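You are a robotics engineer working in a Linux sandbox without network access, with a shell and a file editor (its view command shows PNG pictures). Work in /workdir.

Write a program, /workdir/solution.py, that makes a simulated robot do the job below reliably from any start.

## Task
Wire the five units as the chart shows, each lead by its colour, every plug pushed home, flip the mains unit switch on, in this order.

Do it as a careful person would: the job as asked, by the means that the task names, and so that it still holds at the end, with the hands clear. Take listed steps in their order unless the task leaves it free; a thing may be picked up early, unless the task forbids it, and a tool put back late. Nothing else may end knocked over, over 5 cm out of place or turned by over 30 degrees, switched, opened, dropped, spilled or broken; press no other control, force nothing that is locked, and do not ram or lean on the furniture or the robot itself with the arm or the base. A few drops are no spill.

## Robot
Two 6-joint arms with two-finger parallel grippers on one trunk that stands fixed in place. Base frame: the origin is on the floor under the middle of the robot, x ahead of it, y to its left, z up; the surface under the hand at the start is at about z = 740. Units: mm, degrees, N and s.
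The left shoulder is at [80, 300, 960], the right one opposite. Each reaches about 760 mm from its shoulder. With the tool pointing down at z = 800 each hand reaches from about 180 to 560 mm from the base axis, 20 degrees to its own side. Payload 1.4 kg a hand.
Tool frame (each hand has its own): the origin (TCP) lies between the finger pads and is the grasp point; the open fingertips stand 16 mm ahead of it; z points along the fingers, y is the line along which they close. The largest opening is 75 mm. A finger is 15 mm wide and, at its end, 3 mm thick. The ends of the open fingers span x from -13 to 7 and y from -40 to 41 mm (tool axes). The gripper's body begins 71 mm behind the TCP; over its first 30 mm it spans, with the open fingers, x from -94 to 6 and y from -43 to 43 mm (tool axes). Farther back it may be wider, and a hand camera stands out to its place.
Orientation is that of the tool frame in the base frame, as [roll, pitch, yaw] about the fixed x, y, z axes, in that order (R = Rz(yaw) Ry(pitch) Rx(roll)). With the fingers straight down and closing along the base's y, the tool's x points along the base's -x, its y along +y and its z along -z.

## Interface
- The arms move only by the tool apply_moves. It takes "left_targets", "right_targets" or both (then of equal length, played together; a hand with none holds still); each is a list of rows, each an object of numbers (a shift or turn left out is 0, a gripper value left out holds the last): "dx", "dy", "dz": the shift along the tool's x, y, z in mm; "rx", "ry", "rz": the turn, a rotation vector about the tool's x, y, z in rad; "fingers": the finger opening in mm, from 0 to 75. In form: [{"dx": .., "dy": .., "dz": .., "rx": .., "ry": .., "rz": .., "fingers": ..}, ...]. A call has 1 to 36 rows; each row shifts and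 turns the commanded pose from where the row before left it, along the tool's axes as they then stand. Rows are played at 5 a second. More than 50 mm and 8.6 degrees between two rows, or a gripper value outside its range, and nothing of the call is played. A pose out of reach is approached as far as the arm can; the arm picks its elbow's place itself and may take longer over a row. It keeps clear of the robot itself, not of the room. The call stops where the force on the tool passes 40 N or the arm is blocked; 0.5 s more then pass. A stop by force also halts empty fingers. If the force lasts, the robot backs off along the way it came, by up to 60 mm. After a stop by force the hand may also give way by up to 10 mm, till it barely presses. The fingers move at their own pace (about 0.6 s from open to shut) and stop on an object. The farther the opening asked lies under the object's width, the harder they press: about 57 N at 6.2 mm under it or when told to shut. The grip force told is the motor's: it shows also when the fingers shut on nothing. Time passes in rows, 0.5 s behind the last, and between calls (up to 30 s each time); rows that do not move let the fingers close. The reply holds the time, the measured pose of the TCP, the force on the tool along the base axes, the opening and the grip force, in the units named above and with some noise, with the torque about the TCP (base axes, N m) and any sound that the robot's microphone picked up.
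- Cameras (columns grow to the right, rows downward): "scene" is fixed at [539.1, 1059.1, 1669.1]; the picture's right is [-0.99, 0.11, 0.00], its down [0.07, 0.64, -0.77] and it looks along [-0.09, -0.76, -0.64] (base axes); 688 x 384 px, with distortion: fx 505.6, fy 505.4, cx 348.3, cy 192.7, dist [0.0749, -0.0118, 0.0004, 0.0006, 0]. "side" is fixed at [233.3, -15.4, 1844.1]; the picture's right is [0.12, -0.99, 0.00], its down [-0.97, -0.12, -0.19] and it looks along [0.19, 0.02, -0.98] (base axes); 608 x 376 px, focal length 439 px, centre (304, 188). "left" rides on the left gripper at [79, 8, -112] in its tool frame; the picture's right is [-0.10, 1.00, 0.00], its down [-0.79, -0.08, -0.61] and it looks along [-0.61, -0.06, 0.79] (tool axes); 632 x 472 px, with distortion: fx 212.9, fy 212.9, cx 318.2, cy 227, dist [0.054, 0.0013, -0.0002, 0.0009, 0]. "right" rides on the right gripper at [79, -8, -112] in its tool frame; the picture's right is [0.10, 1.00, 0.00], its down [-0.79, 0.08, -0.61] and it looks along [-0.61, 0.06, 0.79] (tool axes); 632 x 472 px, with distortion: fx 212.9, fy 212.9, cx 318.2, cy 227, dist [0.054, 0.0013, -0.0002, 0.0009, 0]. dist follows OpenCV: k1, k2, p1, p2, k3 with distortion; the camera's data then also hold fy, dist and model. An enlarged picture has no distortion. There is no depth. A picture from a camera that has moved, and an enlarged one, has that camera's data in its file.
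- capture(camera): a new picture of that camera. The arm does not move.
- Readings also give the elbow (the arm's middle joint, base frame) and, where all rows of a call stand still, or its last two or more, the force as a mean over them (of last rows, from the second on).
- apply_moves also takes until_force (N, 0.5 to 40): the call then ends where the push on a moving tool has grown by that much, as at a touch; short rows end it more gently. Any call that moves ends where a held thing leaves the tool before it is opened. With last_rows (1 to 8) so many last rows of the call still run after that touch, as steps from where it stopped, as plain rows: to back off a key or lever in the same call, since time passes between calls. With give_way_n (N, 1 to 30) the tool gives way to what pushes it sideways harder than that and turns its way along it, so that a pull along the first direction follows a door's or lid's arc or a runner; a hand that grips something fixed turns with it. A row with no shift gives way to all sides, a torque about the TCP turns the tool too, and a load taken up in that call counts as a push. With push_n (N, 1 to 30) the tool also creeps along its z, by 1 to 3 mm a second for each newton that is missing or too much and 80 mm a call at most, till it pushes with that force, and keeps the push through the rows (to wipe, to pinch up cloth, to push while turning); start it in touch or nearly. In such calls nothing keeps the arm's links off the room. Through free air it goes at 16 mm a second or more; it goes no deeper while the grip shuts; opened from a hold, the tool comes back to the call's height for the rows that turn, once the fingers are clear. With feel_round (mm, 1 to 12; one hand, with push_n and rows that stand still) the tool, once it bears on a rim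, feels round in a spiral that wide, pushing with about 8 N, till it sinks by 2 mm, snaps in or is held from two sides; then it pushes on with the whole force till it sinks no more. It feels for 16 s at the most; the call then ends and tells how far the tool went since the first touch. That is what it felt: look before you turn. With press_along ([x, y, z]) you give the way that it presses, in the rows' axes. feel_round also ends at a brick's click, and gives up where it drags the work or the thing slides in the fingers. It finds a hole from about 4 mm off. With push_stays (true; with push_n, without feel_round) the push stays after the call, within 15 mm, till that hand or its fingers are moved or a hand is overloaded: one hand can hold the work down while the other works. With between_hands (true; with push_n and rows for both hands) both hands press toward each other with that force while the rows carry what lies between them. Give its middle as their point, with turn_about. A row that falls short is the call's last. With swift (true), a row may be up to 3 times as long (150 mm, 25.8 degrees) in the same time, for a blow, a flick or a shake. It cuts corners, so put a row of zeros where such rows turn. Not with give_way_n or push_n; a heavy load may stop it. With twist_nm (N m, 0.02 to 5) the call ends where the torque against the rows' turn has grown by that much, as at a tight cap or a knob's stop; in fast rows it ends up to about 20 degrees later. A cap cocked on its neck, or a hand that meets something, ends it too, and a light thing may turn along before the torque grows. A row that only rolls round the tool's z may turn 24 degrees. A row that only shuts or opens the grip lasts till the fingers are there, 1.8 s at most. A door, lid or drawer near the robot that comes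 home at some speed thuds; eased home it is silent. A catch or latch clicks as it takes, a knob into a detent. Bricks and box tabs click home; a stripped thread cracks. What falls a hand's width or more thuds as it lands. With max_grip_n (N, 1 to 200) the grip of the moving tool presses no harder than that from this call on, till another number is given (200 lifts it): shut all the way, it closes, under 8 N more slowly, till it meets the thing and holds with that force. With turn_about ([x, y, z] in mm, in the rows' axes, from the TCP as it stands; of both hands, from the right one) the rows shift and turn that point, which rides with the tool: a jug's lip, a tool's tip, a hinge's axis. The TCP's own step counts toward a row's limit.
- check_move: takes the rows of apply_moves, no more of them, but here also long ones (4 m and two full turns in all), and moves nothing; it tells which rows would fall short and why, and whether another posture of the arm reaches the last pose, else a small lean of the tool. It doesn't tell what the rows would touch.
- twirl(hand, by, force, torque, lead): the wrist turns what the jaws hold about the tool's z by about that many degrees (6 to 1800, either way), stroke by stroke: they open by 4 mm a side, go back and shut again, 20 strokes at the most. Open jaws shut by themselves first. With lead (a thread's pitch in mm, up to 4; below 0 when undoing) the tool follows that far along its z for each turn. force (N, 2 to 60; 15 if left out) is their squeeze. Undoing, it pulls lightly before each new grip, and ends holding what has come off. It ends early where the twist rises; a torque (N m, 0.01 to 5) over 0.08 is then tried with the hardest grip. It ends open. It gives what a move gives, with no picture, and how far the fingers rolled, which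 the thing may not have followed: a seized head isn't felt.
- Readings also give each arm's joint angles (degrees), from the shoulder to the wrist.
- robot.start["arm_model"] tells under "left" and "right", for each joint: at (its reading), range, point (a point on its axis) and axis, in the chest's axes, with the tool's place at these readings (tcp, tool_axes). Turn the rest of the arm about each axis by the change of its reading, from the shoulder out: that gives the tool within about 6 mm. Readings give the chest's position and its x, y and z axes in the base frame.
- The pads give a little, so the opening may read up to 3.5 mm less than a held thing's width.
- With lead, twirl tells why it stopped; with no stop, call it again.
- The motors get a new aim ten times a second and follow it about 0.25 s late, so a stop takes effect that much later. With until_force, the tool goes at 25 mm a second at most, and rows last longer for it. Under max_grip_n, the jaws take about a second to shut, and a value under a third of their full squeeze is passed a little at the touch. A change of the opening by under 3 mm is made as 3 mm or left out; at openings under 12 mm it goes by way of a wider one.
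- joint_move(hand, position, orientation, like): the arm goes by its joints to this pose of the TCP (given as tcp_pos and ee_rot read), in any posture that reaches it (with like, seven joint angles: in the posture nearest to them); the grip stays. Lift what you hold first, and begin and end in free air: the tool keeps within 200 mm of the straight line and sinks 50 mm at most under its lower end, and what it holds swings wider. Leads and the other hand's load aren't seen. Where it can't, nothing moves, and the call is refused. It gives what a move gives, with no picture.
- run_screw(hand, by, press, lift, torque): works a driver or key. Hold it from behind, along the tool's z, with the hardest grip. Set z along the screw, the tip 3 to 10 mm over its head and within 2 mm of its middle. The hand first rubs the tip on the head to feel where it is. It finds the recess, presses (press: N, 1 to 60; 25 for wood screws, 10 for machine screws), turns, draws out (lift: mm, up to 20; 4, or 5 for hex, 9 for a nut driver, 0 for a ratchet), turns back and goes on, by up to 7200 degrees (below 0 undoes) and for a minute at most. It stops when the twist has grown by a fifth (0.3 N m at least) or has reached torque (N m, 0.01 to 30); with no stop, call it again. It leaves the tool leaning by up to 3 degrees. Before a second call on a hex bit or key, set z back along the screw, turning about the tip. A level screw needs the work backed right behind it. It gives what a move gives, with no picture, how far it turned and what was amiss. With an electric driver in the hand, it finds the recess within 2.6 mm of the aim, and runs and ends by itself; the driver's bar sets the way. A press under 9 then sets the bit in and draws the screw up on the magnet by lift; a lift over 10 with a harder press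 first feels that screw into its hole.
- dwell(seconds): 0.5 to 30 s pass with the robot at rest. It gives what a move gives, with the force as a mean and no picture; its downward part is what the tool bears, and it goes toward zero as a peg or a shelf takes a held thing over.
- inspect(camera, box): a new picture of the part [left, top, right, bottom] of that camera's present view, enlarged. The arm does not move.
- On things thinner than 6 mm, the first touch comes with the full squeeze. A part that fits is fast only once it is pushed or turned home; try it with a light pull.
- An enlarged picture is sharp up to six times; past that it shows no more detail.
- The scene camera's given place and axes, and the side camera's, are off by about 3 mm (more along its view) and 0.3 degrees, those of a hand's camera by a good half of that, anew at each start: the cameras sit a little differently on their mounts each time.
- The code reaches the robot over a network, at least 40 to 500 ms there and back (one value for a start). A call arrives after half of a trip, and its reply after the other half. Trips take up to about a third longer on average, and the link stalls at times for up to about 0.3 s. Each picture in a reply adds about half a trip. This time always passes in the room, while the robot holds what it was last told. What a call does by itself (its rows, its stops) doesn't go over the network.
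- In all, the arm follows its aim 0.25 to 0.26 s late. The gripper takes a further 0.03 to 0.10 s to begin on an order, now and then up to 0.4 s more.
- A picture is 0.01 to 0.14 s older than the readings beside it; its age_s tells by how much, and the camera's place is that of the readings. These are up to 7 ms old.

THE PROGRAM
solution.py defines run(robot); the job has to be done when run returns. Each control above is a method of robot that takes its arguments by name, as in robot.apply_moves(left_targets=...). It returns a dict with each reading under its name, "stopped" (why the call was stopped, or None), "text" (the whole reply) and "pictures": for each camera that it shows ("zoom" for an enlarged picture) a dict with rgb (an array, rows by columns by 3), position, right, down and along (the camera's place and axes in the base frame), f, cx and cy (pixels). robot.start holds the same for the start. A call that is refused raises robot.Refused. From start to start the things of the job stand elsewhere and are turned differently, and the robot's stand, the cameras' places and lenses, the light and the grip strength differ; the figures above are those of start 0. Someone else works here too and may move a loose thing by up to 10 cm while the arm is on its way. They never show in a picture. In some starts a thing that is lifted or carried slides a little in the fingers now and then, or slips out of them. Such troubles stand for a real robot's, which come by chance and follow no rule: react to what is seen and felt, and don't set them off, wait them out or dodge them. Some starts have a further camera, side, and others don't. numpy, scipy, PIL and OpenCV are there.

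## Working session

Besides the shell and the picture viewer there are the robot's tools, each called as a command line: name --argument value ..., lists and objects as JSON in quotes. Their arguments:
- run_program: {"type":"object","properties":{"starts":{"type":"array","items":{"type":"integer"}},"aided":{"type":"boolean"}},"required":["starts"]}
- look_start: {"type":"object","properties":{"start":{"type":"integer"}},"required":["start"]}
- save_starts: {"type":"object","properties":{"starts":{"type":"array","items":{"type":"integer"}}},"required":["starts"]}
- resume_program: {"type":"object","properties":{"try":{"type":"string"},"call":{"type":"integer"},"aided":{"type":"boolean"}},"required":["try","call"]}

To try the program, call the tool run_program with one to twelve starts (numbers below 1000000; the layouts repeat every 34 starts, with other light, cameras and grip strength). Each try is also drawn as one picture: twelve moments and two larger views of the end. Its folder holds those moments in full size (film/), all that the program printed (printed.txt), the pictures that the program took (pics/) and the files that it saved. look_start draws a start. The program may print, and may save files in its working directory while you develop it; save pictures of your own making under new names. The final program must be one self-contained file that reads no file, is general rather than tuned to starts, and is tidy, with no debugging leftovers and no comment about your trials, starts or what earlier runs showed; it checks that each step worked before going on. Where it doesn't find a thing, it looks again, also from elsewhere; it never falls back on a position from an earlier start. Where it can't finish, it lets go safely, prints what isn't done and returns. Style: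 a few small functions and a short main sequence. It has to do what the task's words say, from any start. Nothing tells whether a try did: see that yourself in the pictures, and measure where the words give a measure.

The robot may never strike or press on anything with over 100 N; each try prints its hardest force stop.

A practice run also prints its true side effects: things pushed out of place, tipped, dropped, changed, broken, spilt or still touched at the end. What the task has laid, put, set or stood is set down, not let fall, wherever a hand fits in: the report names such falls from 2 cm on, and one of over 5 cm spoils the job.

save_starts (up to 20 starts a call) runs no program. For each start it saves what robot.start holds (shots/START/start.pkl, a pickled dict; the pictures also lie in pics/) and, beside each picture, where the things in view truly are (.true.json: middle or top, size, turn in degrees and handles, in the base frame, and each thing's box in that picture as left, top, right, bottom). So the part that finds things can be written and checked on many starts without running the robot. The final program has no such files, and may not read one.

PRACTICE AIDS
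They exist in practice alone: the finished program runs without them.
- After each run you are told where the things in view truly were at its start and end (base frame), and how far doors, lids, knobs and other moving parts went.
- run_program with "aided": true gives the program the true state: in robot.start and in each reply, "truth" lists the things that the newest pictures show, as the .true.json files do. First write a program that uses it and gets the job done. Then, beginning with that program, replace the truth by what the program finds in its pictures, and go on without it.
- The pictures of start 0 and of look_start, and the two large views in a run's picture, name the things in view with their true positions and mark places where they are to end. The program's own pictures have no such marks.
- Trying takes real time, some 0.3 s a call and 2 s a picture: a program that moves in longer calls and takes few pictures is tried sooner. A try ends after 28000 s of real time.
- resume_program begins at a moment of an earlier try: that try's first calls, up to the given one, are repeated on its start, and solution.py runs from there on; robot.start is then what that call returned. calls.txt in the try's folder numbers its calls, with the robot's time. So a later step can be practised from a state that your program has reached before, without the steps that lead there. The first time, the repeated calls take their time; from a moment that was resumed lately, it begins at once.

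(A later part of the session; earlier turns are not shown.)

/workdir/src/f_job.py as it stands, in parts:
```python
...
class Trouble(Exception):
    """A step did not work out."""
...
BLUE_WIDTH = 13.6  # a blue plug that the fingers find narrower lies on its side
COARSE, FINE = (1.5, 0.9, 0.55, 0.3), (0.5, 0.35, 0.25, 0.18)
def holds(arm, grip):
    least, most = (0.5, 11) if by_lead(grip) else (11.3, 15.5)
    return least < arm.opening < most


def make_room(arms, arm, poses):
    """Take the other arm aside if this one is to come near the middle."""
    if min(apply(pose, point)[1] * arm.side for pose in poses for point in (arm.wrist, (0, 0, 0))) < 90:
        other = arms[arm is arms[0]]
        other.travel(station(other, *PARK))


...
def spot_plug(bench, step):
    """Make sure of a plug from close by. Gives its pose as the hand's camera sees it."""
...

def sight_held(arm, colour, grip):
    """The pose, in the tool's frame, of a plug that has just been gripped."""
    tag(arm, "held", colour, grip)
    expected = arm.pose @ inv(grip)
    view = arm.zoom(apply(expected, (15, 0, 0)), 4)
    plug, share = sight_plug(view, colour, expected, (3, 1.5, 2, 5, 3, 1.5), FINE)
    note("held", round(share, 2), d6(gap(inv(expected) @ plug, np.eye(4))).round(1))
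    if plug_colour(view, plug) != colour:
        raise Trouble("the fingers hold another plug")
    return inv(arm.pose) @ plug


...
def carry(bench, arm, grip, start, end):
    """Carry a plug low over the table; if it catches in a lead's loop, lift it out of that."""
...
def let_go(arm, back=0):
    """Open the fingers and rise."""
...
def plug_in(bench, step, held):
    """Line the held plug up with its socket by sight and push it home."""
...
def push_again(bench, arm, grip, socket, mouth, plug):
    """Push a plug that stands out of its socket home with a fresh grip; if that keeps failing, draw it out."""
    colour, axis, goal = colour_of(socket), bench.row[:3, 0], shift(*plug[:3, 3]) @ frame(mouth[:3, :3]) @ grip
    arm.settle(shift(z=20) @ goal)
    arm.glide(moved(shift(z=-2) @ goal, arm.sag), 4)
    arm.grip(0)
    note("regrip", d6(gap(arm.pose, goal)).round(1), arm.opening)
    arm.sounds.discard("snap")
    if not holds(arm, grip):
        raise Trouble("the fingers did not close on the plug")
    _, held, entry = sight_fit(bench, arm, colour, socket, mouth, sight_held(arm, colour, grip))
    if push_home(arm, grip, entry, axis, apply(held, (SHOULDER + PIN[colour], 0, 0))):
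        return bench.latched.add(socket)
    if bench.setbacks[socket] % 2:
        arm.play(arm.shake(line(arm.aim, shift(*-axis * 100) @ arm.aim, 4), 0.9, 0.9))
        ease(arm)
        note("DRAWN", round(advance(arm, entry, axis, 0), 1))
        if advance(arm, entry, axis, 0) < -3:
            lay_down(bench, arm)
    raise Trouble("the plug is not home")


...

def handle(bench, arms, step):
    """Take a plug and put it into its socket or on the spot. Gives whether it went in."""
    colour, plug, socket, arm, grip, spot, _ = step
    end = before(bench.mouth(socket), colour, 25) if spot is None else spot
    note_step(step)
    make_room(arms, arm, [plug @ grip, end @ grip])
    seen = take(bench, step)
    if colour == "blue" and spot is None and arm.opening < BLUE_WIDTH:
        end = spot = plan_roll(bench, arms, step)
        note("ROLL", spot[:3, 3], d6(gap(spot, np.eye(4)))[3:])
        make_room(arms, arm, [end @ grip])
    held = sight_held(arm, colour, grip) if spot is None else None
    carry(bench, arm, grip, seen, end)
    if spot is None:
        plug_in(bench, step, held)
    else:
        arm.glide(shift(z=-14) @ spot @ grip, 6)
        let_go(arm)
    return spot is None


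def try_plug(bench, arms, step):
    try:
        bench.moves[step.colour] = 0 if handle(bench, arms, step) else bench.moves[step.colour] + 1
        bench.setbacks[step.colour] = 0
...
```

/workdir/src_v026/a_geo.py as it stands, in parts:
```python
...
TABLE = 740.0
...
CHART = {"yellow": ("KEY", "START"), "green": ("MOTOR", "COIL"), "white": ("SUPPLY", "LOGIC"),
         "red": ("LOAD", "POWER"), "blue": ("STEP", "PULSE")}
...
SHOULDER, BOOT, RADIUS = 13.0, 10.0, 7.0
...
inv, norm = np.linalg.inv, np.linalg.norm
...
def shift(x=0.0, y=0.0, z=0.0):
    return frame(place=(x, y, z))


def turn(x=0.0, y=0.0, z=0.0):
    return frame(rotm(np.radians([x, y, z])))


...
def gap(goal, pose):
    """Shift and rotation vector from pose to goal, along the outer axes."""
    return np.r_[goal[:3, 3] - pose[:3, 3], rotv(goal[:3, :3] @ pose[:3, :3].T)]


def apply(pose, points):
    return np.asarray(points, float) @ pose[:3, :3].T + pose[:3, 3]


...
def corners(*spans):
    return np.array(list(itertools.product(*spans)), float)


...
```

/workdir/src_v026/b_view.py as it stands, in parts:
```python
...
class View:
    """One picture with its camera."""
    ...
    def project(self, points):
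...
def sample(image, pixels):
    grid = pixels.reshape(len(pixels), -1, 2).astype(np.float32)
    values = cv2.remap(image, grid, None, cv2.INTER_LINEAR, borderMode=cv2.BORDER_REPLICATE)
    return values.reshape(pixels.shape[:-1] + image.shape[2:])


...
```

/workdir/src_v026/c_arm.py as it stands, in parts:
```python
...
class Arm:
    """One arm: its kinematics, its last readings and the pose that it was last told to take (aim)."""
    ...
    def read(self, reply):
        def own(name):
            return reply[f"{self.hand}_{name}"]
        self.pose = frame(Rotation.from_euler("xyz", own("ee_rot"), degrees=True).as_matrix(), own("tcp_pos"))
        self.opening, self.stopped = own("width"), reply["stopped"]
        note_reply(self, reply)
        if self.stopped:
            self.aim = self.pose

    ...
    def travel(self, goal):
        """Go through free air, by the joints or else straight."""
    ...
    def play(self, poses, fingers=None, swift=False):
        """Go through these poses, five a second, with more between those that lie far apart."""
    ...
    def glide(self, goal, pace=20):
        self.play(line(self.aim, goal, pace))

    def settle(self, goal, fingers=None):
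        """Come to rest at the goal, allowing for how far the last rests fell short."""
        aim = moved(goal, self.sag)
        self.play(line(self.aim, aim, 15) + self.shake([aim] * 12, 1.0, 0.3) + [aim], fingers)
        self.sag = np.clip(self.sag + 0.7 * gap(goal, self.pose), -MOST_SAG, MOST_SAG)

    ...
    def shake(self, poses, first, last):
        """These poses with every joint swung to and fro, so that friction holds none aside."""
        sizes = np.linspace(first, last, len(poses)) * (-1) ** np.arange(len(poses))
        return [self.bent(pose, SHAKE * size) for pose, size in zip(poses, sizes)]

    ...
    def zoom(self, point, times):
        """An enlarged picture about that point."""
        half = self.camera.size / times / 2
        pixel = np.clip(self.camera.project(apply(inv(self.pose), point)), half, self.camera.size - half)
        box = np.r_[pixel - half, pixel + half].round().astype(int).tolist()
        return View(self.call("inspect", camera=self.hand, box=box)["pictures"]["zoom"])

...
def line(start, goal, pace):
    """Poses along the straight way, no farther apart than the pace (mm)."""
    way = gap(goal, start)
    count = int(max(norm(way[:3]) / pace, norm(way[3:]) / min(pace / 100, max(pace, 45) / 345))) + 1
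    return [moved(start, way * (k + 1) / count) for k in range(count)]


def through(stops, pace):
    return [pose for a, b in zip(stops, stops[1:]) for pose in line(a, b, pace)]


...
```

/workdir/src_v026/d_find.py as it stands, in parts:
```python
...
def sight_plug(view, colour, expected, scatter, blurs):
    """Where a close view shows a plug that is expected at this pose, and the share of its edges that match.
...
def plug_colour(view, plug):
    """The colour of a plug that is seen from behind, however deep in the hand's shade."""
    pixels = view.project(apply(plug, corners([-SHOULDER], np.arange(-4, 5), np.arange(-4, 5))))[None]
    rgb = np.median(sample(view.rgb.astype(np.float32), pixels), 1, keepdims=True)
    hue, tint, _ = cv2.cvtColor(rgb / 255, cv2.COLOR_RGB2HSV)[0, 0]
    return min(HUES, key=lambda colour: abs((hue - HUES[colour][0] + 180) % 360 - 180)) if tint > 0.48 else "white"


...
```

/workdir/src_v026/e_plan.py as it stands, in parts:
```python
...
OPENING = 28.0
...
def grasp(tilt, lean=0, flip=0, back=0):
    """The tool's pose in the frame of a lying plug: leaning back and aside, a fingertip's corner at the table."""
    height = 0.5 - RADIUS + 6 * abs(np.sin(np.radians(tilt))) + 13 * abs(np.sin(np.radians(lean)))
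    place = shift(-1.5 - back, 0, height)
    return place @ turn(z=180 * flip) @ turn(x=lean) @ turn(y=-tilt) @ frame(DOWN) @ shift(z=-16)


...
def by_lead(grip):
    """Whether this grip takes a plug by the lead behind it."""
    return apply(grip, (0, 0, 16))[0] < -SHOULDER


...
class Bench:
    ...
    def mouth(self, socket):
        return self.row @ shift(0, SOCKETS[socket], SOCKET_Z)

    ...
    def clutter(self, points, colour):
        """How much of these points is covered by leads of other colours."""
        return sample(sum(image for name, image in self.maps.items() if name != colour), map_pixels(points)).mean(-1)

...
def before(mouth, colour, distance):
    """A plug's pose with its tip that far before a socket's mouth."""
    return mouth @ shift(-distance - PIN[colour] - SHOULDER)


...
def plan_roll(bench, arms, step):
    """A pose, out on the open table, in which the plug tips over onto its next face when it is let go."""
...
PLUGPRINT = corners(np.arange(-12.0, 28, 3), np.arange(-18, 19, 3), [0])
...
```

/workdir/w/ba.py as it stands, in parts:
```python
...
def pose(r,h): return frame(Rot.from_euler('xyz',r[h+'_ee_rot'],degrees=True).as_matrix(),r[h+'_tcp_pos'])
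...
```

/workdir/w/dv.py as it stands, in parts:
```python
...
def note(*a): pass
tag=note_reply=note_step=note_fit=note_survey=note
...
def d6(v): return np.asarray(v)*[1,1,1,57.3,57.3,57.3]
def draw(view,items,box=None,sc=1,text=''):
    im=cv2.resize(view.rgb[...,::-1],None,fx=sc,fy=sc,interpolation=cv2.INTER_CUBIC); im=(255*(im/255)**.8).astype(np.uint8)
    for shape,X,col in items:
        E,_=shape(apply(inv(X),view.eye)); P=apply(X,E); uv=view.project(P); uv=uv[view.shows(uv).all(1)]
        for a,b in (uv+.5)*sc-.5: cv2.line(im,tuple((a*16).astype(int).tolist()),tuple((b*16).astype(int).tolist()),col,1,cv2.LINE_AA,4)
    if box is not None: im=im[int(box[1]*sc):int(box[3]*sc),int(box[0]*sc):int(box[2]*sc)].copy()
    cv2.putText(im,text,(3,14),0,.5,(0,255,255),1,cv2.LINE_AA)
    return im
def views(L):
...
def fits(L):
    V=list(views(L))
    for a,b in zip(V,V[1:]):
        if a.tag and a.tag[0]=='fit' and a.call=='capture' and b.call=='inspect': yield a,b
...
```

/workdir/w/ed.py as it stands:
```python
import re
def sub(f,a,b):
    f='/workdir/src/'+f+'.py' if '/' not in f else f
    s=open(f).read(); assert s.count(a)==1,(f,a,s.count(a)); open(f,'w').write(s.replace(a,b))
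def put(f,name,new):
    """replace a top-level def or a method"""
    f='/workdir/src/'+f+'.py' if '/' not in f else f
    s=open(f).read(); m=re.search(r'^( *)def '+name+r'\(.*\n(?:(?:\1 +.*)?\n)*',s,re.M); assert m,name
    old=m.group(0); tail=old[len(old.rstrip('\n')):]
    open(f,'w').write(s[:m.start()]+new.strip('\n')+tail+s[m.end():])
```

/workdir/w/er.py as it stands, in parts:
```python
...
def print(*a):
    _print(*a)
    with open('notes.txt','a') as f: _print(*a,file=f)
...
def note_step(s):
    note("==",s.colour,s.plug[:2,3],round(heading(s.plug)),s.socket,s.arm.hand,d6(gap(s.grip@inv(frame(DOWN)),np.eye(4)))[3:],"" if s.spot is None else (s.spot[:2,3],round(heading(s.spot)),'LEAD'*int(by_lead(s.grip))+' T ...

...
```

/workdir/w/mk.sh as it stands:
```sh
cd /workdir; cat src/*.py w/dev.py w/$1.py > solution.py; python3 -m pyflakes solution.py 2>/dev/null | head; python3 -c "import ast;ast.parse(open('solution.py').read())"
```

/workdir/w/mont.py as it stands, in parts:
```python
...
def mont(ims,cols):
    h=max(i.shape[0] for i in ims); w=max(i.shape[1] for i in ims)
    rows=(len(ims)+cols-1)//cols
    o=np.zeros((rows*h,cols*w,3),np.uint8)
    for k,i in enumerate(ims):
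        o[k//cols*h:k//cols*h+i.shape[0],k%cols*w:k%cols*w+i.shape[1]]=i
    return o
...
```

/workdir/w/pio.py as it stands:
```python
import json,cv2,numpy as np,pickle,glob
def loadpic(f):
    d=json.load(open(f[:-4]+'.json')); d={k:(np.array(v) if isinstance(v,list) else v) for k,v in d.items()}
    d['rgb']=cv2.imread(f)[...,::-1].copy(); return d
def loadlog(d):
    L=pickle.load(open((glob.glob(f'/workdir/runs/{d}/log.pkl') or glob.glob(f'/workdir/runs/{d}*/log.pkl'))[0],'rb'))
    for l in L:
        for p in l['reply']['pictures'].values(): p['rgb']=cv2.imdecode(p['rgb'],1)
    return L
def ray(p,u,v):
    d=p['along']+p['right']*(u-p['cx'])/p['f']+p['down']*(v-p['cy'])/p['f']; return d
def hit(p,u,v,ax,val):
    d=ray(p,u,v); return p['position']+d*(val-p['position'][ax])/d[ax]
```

View /workdir/w/m.png

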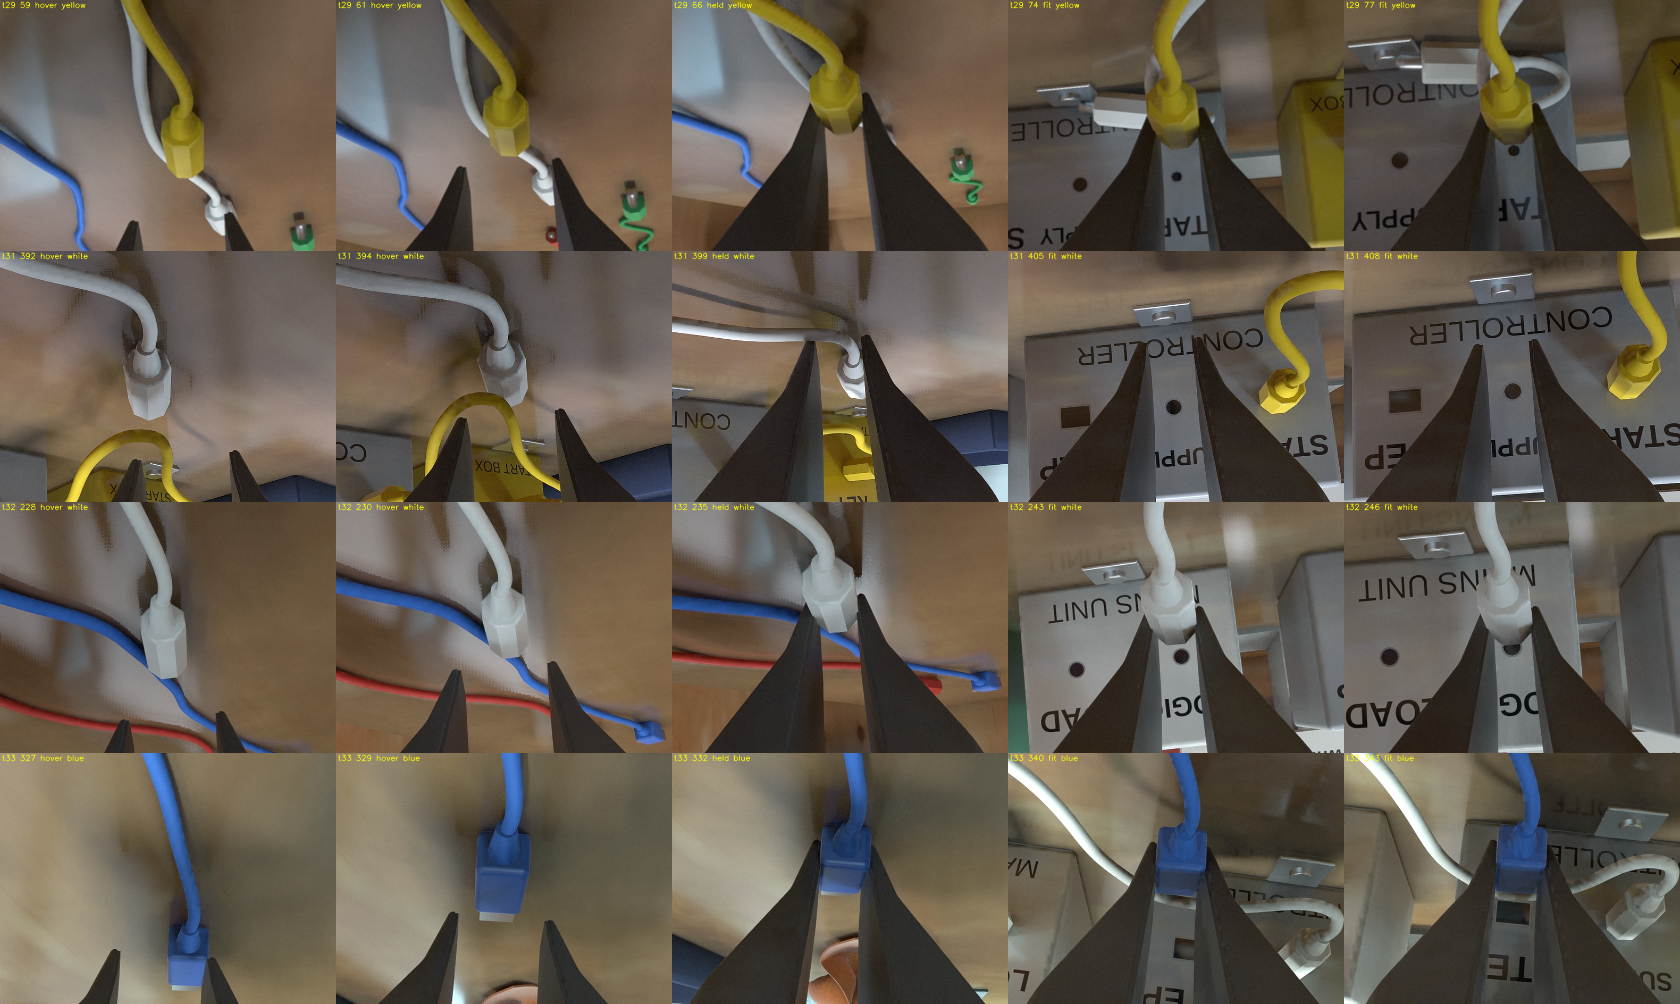

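```bash
cd /workdir && cat > w/cc.py <<'E'
from dv import *
from multiprocessing import Pool
cv2.setNumThreads(1)
def f(run):
    L=loadlog(run); out=[]
    for v in views(L):
        if v.call=='inspect' and v.tag[:1]==('held',):
            _,c,grip=v.tag; e=v.tool@inv(grip); plug,share=sight_plug(v,c,e,(3,1.5,2,5,3,1.5),FINE)
            px=v.project(apply(plug,corners([-SHOULDER],np.arange(-4,5),np.arange(-4,5))))[None]
            rgb=np.median(sample(v.rgb.astype(np.float32),px),1,keepdims=True); h=cv2.cvtColor(rgb/255,cv2.COLOR_RGB2HSV)[0,0]
            out.append((run[-3:],v.i,c,round(share,2),h.round(2),v.last[v.hand+'_grip_force'],plug_colour(v,plug)))
    return out
if __name__=='__main__':
  with Pool(2) as p: R=sum(p.map(f,[r.split('/')[-1] for r in sorted(glob.glob('runs/026_*'))]),[])
  for c in CHART:
    H=np.array([r[4] for r in R if r[2]==c and r[6]==c]); print(c,len(H),H.min(0),H.max(0))
  for r in R:
    if r[2]!=r[6] or r[3]<.68 or r[5]<40: print(r)
E
OMP_NUM_THREADS=1 python3 w/cc.py; python3 - <<'E'
import sys; sys.path.insert(0,'w')
from dv import *
L=loadlog('026_start31')
for i in range(394,402):
    r=L[i]['reply']; print(i,L[i]['call'],r.get('left_width'),r.get('left_grip_force'),r.get('left_ft_force'),r.get('left_tcp_pos'),r.get('stopped'))
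for run in sorted(glob.glob('runs/026_*')):
    for i,l in enumerate(loadlog(run.split('/')[-1])):
        s=l['reply'].get('stopped')
        if s and 'blocked' not in s: print(run[-3:],i,l['tag'][:1],s[:110])
E
```

```text
yellow 18 [42.46  0.83  0.23] [55.13  0.92  0.46]
green 16 [116.86   0.59   0.08] [142.05   0.78   0.31]
white 19 [13.55  0.04  0.14] [213.1    0.44   0.61]
red 16 [0.72 0.73 0.15] [4.08 0.91 0.4 ]
blue 17 [219.43   0.74   0.13] [226.37   0.85   0.41]
('t11', 251, 'white', np.float64(0.49), array([47.92,  0.81,  0.38], dtype=float32), 50.7, 'yellow')
('t31', 193, 'red', np.float64(0.55), array([30.29,  0.29,  0.24], dtype=float32), 0.0, 'white')
('t31', 399, 'white', np.float64(0.6), array([36.2 ,  0.44,  0.35], dtype=float32), 0.0, 'white')
('t32', 235, 'white', np.float64(0.57), array([194.69,   0.11,   0.61], dtype=float32), 54.9, 'white')
('t33', 373, 'blue', np.float64(0.71), array([212.94,   0.37,   0.12], dtype=float32), 51.2, 'white')
('t33', 385, 'blue', np.float64(0.65), array([221.47,   0.77,   0.3 ], dtype=float32), 51.3, 'blue')
394 inspect None None None None None
395 apply_moves 27.9 0.0 [-13.0, -8.0, 21.4] [347.8, 153.8, 755.8] None
396 apply_moves 27.9 0.0 [-18.6, -9.8, 28.1] [352.0, 158.0, 755.8] None
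397 apply_moves 14.6 0.0 [1.2, 0.3, 2.2] [360.7, 156.3, 756.8] stopped in row 1 (left hand): the force on the tool passed its limit at 53 N (the readings are from after the stop); the commanded pose is now the measured one
398 apply_moves 14.6 0.0 [0.8, -0.6, 1.3] [344.1, 146.5, 760.7] None
399 inspect None None None None None
400 apply_moves 14.6 0.1 [2.1, -2.7, -0.5] [343.6, 148.8, 792.6] None
401 apply_moves 14.6 0.1 [0.3, -0.9, -0.6] [356.5, 141.6, 790.7] None
t26 184 ('take',) stopped in row 1 (left hand): the force on the tool passed its limit at 52 N (the readings are from after the 
t26 192 ('take',) stopped in row 4 (left hand): the force on the tool passed its limit at 40 N (the readings are from after the 
t31 182 ('take',) stopped in row 1 (right hand): the force on the tool passed its limit at 50 N (the readings are from after the
t31 191 ('take',) stopped in row 1 (right hand): the force on the tool passed its limit at 45 N (the readings are from after the
t31 388 ('take',) stopped in row 1 (left hand): the force on the tool passed its limit at 40 N (the readings are from after the 
t31 397 ('take',) stopped in row 1 (left hand): the force on the tool passed its limit at 53 N (the readings are from after the 
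t31 423 ('push',) stopped in row 3 (left hand): the force on the tool passed its limit at 43 N (the readings are from after the 
t31 424 ('push',) stopped in row 5 (left hand): the force on the tool passed its limit at 44 N (the readings are from after the 
t32 82 ('take',) stopped in row 6 (left hand): the force on the tool passed its limit at 41 N (the readings are from after the 
t33 355 ('push',) stopped in row 14 (right hand): the force on the tool passed its limit at 40 N (the readings are from after th
t33 358 ('push',) stopped in row 7 (right hand): the force on the tool passed its limit at 40 N (the readings are from after the
t33 359 ('push',) stopped in row 6 (right hand): the force on the tool passed its limit at 40 N (the readings are from after the
t60 176 ('take',) stopped in row 1 (left hand): the force on the tool passed its limit at 52 N (the readings are from after the 
t60 183 ('take',) stopped in row 30 (left hand): the force on the tool passed its limit at 40 N (the readings are from after the
```

```bash
cd /workdir && cat w/ej.py > w/ex.py && cat >> w/ex.py <<'E'
def main(robot):
    arms=[Arm(robot,'left'),Arm(robot,'right')]; grip=grasp(40)
    for arm,x,y,h in((arms[0],400,350,30),(arms[0],440,350,10),(arms[0],330,370,90),(arms[1],415,-200,-50)):
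        seen=shift(x,y,TABLE+RADIUS-5)@turn(z=h)
        arm.travel(shift(z=110)@seen@grip)
        for name,lift,sh in(('old',None,0),('l0',0,0),('l3',3,0),('s0',0,.8),('s-2',-2,.8),('s2',2,.8)):
            arm.settle(shift(z=41)@seen@grip,fingers=OPENING); arm.settle(shift(z=21)@seen@grip)
            stops=[shift(*arm.sag[:2],z)@seen@shift(-back-3)@grip for z,back in((21,42),(-9,42),(-9,0))]
            arm.play(through([arm.aim,*stops[:2]],4)); floor=arm.pose[2,3]
            up=0 if lift is None else floor+arm.sag[2]+lift-arm.aim[2,3]
            P=line(shift(z=up)@stops[1],shift(z=up)@stops[2],4); out=[]
            for part in(P[:5],P[5:]):
                arm.play(arm.shake(part,sh,sh)+part[-1:]); out.append(((inv(seen)@arm.pose@inv(grip))[:2,3].round(1),round(apply(arm.pose,(0,0,16))[2],1),round(arm.pose[2,3]-floor,1),arm.force[2]))
                if arm.stopped: break
            print(arm.hand,x,y,h,name,'up %.1f'%up,out,bool(arm.stopped))
            arm.glide(shift(z=45)@arm.aim,10)
        arm.glide(shift(z=70)@arm.aim,20)
E
sh w/mk.sh ex
```

```text
(no output)
```

run_program --starts '[33]' --aided true

```text
start 33: the program ran to its end; ended at 439 s after 152 calls; force stops 0; side effects: none; picture: runs/027_start33/film.png
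truly, at the start (base frame, mm): yellow lead middle [470.0, 143.0, 744.0]; yellow plug middle [462.0, 256.0, 747.0], turned 4.0 degrees; yellow plug middle [479.0, 30.0, 747.0], turned -176.0 degrees; green lead middle [485.0, -291.0, 744.0]; green plug middle [460.0, -162.0, 747.0], turned 11.0 degrees; green plug middle [512.0, -419.0, 747.0], turned -167.0 degrees; white lead middle [411.0, 134.0, 743.0]; white plug middle [415.0, 269.0, 747.0], turned -2.0 degrees; white plug middle [407.0, 0.0, 747.0], turned 178.0 degrees; red lead middle [320.0, -213.0, 743.0]; red plug middle [285.0, -83.0, 747.0], turned 15.0 degrees; red plug middle [355.0, -343.0, 747.0], turned -165.0 degrees; blue lead middle [288.0, 15.0, 743.0]; blue plug middle [333.0, 187.0, 747.0], turned -15.0 degrees; blue plug middle [242.0, -158.0, 747.0], turned 165.0 degrees; mains unit switch middle [573.0, -51.0, 828.0], slid to 0.0 (shut 0.0, open 18.0)
truly, at the end (base frame, mm): yellow lead middle [470.0, 143.0, 744.0]; yellow plug middle [462.0, 256.0, 747.0], turned 4.0 degrees; yellow plug middle [479.0, 30.0, 747.0], turned -176.0 degrees; green lead middle [485.0, -291.0, 744.0]; green plug middle [460.0, -162.0, 747.0], turned 11.0 degrees; green plug middle [512.0, -419.0, 747.0], turned -167.0 degrees; white lead middle [411.0, 134.0, 743.0]; white plug middle [415.0, 269.0, 747.0], turned -2.0 degrees; white plug middle [407.0, 0.0, 747.0], turned 178.0 degrees; red lead middle [320.0, -213.0, 743.0]; red plug middle [285.0, -83.0, 747.0], turned 15.0 degrees; red plug middle [355.0, -343.0, 747.0], turned -165.0 degrees; blue lead middle [288.0, 15.0, 743.0]; blue plug middle [333.0, 187.0, 747.0], turned -15.0 degrees; blue plug middle [242.0, -158.0, 747.0], turned 165.0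 degrees; mains unit switch middle [573.0, -51.0, 828.0], slid to 0.0 (shut 0.0, open 18.0)
truly, parts that move: mains unit switch slides from 0 (shut) to 18 (open) mm: 0 at the start, 0 to 0 on the way, 0 at the end
))] False
left 440 350 10 s2 up 16.4 [(array([-26.4,  -1.1]), np.float64(745.1), np.float64(2.7), np.float64(-1.6)), (array([-4.2, -1. ]), np.float64(746.0), np.float64(3.5), np.float64(1.8))] False
left 330 370 90 old up 0.0 [(array([-22.9, -10. ]), np.float64(744.5), np.float64(-0.9), np.float64(12.7)), (array([ -1.1, -16.1]), np.float64(744.3), np.float64(-1.1), np.float64(11.9))] False
left 330 370 90 l0 up 17.0 [(array([-23.8,  -1.8]), np.float64(747.3), np.float64(1.7), np.float64(0.9)), (array([-1.7, -2.2]), np.float64(747.2), np.float64(1.6), np.float64(1.1))] False
left 330 370 90 l3 up 19.1 [(array([-24.8,   0.3]), np.float64(745.7), np.float64(3.1), np.float64(-1.7)), (array([-2. ,  0.5]), np.float64(745.1), np.float64(2.5), np.float64(-0.6))] False
left 330 370 90 s0 up 15.6 [(array([-30. ,  -1.3]), np.float64(743.3), np.float64(1.0), np.float64(3.1)), (array([-5. , -0.8]), np.float64(743.3), np.float64(1.0), np.float64(1.1))] False
left 330 370 90 s-2 up 13.8 [(array([-31.2,  -1.3]), np.float64(743.3), np.float64(0.8), np.float64(2.9)), (array([-9.6, -2.6]), np.float64(743.1), np.float64(0.7), np.float64(2.6))] False
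left 330 370 90 s2 up 17.9 [(array([-26. ,  -0.3]), np.float64(744.3), np.float64(1.7), np.float64(-0.3)), (array([-2.9,  0.9]), np.float64(744.2), np.float64(1.7), np.float64(0.0))] False
right 415 -200 -50 old up 0.0 [(array([-39.5,   0.2]), np.float64(746.0), np.float64(0.5), np.float64(15.9)), (array([-34.9,   0.3]), np.float64(745.6), np.float64(0.9), np.float64(21.9))] False
right 415 -200 -50 l0 up 17.8 [(array([-26. ,   3.3]), np.float64(747.7), np.float64(2.2), np.float64(0.7)), (array([-0.6,  2.3]), np.float64(749.2), np.float64(3.6), np.float64(0.2))] False
right 415 -200 -50 l3 up 21.8 [(array([-26.1,   0.8]), np.float64(748.4), np.float64(2.8), np.float64(-1.1)), (array([-5.9, -0.4]), np.float64(749.1), np.float64(3.5), np.float64(0.3))] False
right 415 -200 -50 s0 up 18.5 [(array([-26.5,   1.6]), np.float64(747.9), np.float64(2.4), np.float64(0.2)), (array([-5.7,  3.6]), np.float64(748.4), np.float64(3.0), np.float64(2.2))] False
right 415 -200 -50 s-2 up 16.0 [(array([-27.5,   3.6]), np.float64(747.8), np.float64(2.7), np.float64(-0.5)), (array([-7. ,  6.8]), np.float64(748.1), np.float64(3.2), np.float64(5.7))] False
right 415 -200 -50 s2 up 20.2 [(array([-26.9,   1. ]), np.float64(748.7), np.float64(3.4), np.float64(-0.2)), (array([-3.4,  1.3]), np.float64(748.7), np.float64(3.5), np.float64(1.3))] False
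real 593
```

```bash
cd /workdir && sed 's/np.float64//g; s/array//g' runs/027_start33/printed.txt | cut -c1-170
```

```text
left 400 350 30 old up 0.0 [(([-13.2,  -5.5]), (742.1), (-0.3), (6.2)), (([ 9.4, -5.5]), (742.5), (0.1), (4.0))] False
left 400 350 30 l0 up 13.2 [(([-24.5,  -1.6]), (745.7), (3.5), (2.0)), (([-1.7, -1.3]), (744.8), (2.6), (1.3))] False
left 400 350 30 l3 up 17.5 [(([-23.1,  -0.9]), (748.3), (6.3), (2.3)), (([ 0.6, -1. ]), (747.8), (5.8), (1.5))] False
left 400 350 30 s0 up 14.4 [(([-23.3,  -2.2]), (744.3), (2.3), (-0.6)), (([-2.7, -0.4]), (743.9), (1.9), (2.7))] False
left 400 350 30 s-2 up 13.3 [(([-21.7,  -4.2]), (743.9), (1.8), (1.6)), (([-1.2, -2.7]), (743.9), (1.8), (0.1))] False
left 400 350 30 s2 up 17.6 [(([-25.1,  -1.1]), (746.1), (3.7), (-0.3)), (([-3.1, -1.2]), (747.3), (4.9), (0.6))] False
left 440 350 10 old up 0.0 [(([-10.6,  -1.2]), (742.2), (0.3), (4.9)), (([10.7, -1.2]), (742.2), (0.3), (4.2))] False
left 440 350 10 l0 up 14.1 [(([-24.1,   0.6]), (746.5), (3.3), (1.4)), (([-2.1, -0.4]), (745.4), (2.2), (1.8))] False
left 440 350 10 l3 up 18.5 [(([-22.8,  -2. ]), (749.2), (6.0), (0.6)), (([-0.5, -1.7]), (750.5), (7.3), (1.3))] False
left 440 350 10 s0 up 15.7 [(([-22.9,  -0.1]), (744.6), (2.3), (-1.1)), (([-3.2, -0.3]), (745.6), (3.3), (1.8))] False
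left 440 350 10 s-2 up 12.6 [(([-19.3,   0.2]), (744.1), (2.0), (-0.1)), (([0.3, 0.2]), (744.7), (2.7), (0.9))] False
left 440 350 10 s2 up 16.4 [(([-26.4,  -1.1]), (745.1), (2.7), (-1.6)), (([-4.2, -1. ]), (746.0), (3.5), (1.8))] False
left 330 370 90 old up 0.0 [(([-22.9, -10. ]), (744.5), (-0.9), (12.7)), (([ -1.1, -16.1]), (744.3), (-1.1), (11.9))] False
left 330 370 90 l0 up 17.0 [(([-23.8,  -1.8]), (747.3), (1.7), (0.9)), (([-1.7, -2.2]), (747.2), (1.6), (1.1))] False
left 330 370 90 l3 up 19.1 [(([-24.8,   0.3]), (745.7), (3.1), (-1.7)), (([-2. ,  0.5]), (745.1), (2.5), (-0.6))] False
left 330 370 90 s0 up 15.6 [(([-30. ,  -1.3]), (743.3), (1.0), (3.1)), (([-5. , -0.8]), (743.3), (1.0), (1.1))] False
left 330 370 90 s-2 up 13.8 [(([-31.2,  -1.3]), (743.3), (0.8), (2.9)), (([-9.6, -2.6]), (743.1), (0.7), (2.6))] False
left 330 370 90 s2 up 17.9 [(([-26. ,  -0.3]), (744.3), (1.7), (-0.3)), (([-2.9,  0.9]), (744.2), (1.7), (0.0))] False
right 415 -200 -50 old up 0.0 [(([-39.5,   0.2]), (746.0), (0.5), (15.9)), (([-34.9,   0.3]), (745.6), (0.9), (21.9))] False
right 415 -200 -50 l0 up 17.8 [(([-26. ,   3.3]), (747.7), (2.2), (0.7)), (([-0.6,  2.3]), (749.2), (3.6), (0.2))] False
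right 415 -200 -50 l3 up 21.8 [(([-26.1,   0.8]), (748.4), (2.8), (-1.1)), (([-5.9, -0.4]), (749.1), (3.5), (0.3))] False
right 415 -200 -50 s0 up 18.5 [(([-26.5,   1.6]), (747.9), (2.4), (0.2)), (([-5.7,  3.6]), (748.4), (3.0), (2.2))] False
right 415 -200 -50 s-2 up 16.0 [(([-27.5,   3.6]), (747.8), (2.7), (-0.5)), (([-7. ,  6.8]), (748.1), (3.2), (5.7))] False
right 415 -200 -50 s2 up 20.2 [(([-26.9,   1. ]), (748.7), (3.4), (-0.2)), (([-3.4,  1.3]), (748.7), (3.5), (1.3))] False
real 593
```

```bash
cd /workdir && python3 - <<'E'
import sys; sys.path.insert(0,'w')
from ed import *
put('f_job','take','''
def comb(arm, way):
    """Slide the fingertips from where they touch the table along that way, so lightly that they can't dig in."""
    start = shift(z=arm.pose[2, 3] + arm.sag[2] - 2 - arm.aim[2, 3]) @ arm.aim
    end = shift(*way) @ start
    arm.play(arm.shake(line(start, end, 3) + [end] * 3, 0.8, 0.8) + line(end, shift(z=-12) @ end, 4))


def take(bench, step):
    """Come down round a plug and grip it. Where other leads are in the way, come down behind it,
    comb them off it and draw it back out from under them."""
    plug, arm, grip = step.plug, step.arm, step.grip
    crowded = bench.clutter(apply(plug, PLUGPRINT)[None], step.colour)[0] > 0.03
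    ways = (24, 42, 0) if crowded != bench.setbacks[step.colour] % 2 else (0, 24, 42)
    arm.travel(shift(z=110) @ plug @ grip)
    for behind in (0,) if by_lead(grip) else ways:
        if behind and not bench.fits(arm, np.array([plug @ shift(-behind) @ grip])).all():
            continue
        seen = spot_plug(bench, step)
        tag(arm, "take")
        stops = [shift(*arm.sag[:2], z) @ seen @ shift(-behind - 3) @ grip for z in (21, -9)]
        arm.play(through([arm.aim, *stops], 4))
        if behind:
            comb(arm, seen[:3, 0] * behind)
        if abs(grip[2, 1]) > 0.1:  # leaning fingers would leave the table as they close
            arm.play(arm.shake([shift(z=-4) @ arm.aim] * 8, 0.7, 0.3), 10 if by_lead(grip) else 19)
        note("take", behind, d6(gap(arm.pose, seen @ grip)).round(1))
        arm.grip(0)
        note("width", arm.opening)
        if holds(arm, grip):
            if behind:
                arm.glide(shift(z=3) @ seen @ shift(-behind) @ grip, 4)
            return seen @ shift(-behind)
        arm.grip(OPENING)
        arm.glide(shift(z=45) @ arm.aim, 10)
    raise Trouble("the fingers did not close on the plug")
''')
put('f_job','sight_held','''
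def sight_held(arm, colour, grip):
    """The pose, in the tool's frame, of a plug that has just been gripped, and how surely it is the one meant."""
    tag(arm, "held", colour, grip)
    expected = arm.pose @ inv(grip)
    view = arm.zoom(apply(expected, (15, 0, 0)), 4)
    plug, share = sight_plug(view, colour, expected, (3, 1.5, 2, 5, 3, 1.5), FINE)
    note("held", round(share, 2), d6(gap(inv(expected) @ plug, np.eye(4))).round(1))
    return inv(arm.pose) @ plug, share * (plug_colour(view, plug) == colour)
''')
sub('f_job','mouth, sight_held(arm, colour, grip))','mouth, sight_held(arm, colour, grip)[0])')
put('f_job','handle','''
def handle(bench, arms, step):
    """Take a plug and put it into its socket or on the spot. Gives whether it went in."""
    colour, plug, socket, arm, grip, spot, _ = step
    end = before(bench.mouth(socket), colour, 25) if spot is None else spot
    note_step(step)
    make_room(arms, arm, [plug @ grip, end @ grip])
    seen = take(bench, step)
    if colour == "blue" and spot is None and arm.opening < BLUE_WIDTH:
        spot = plan_roll(bench, arms, step)
        note("ROLL", spot[:3, 3], d6(gap(spot, np.eye(4)))[3:])
        make_room(arms, arm, [spot @ grip])
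    if spot is not None:
        carry(bench, arm, grip, seen, spot)
        arm.glide(shift(z=-14) @ spot @ grip, 6)
        let_go(arm)
        return False
    held, sure = sight_held(arm, colour, grip)
    if sure < (0.45 if bench.setbacks[colour] else 0.62):
        raise Trouble("the plug was not seen to lie well in the fingers")
    carry(bench, arm, grip, seen, end)
    plug_in(bench, step, held)
    return True
''')
sub('f_job','return least < arm.opening < most','return least < arm.opening < most and arm.squeeze > 15')
sub('c_arm','self.opening, self.stopped = own("width"), reply["stopped"]','self.opening, self.squeeze, self.stopped = own("width"), own("grip_force"), reply["stopped"]')
E
python3 - <<'E'
import sys; sys.path.insert(0,'/workdir/w')
from dv import *
G={}
for run in sorted(glob.glob('/workdir/runs/026_*'))+['/workdir/runs/023_start11']:
    for i,l in enumerate(loadlog(run.split('/')[-1])):
        if l['call']=='apply_moves' and l['tag'][:1] in(('carry',),('fit',),('feel',),('push',),('held',)):
            h='left' if 'left_targets' in l['args'] else 'right'; r=l['reply']
            if r[h+'_width']<20: G.setdefault(run[-11:],[]).append((r[h+'_grip_force'],r[h+'_width'],i))
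for k,g in G.items(): print(k,sorted(g)[:1],[x for x in sorted(g) if x[0]>1][:2],max(g))
E
grep -h "^heard\|heard" runs/026_start31/notes.txt | head -3; grep -n "REFUSED" -B3 runs/026_start11/notes.txt | cut -c1-160
```

```text
026_start11 [(50.2, 13.8, 82)] [(50.2, 13.8, 82), (50.2, 13.8, 500)] (51.9, 13.8, 76)
026_start26 [(51.4, 13.0, 139)] [(51.4, 13.0, 139), (51.4, 13.0, 288)] (52.8, 14.0, 510)
026_start29 [(59.0, 13.0, 394)] [(59.0, 13.0, 394), (59.0, 13.2, 231)] (60.9, 13.0, 519)
026_start30 [(51.2, 12.8, 31)] [(51.2, 12.8, 31), (51.3, 12.8, 188)] (52.7, 13.0, 113)
026_start31 [(0.0, 14.6, 409)] [(56.2, 12.9, 253), (56.3, 12.9, 112)] (57.9, 12.9, 227)
026_start32 [(54.1, 13.0, 257)] [(54.1, 13.0, 257), (54.2, 12.8, 370)] (56.0, 13.0, 337)
026_start33 [(50.3, 12.9, 28)] [(50.3, 12.9, 28), (50.3, 12.9, 191)] (51.6, 13.3, 262)
026_start60 [(51.1, 13.0, 220)] [(51.1, 13.0, 220), (51.1, 13.1, 396)] (52.9, 13.0, 308)
023_start11 [(50.7, 12.9, 18)] [(50.7, 12.9, 18), (50.9, 12.9, 17)] (51.7, 13.1, 20)
190-379 t640 hover 1.0 [ 1.3 -1.7  1.8  1.6  1.1  0.1]
191-380 t644 take 0 [ 1.7  1.9  2.7  0.8 -0.5 -0.3]
192-381 t645 width 14.1
193:389 t658 REFUSED
```

```bash
cd /workdir && python3 - <<'E'
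import sys; sys.path.insert(0,'w')
from dv import *
ims=[]
for s in (0,5,12,20,31,33):
    d=pickle.load(open(f'shots/{s}/start.pkl','rb'))
    ims.append(draw(View(d['pictures']['scene']),[],text=str(s)))
cv2.imwrite('w/m.png',mont(ims,2))
E
ls runs/026_start31 runs/026_start31/film
```

```text
runs/026_start31:
calls.txt
film
film.png
log.pkl
notes.txt
pics
printed.txt
solution.py

runs/026_start31/film:
00_0s.png
01_39s.png
02_80s.png
03_137s.png
04_201s.png
05_283s.png
06_402s.png
07_563s.png
08_742s.png
09_919s.png
10_1078s.png
11_1241s.png
```

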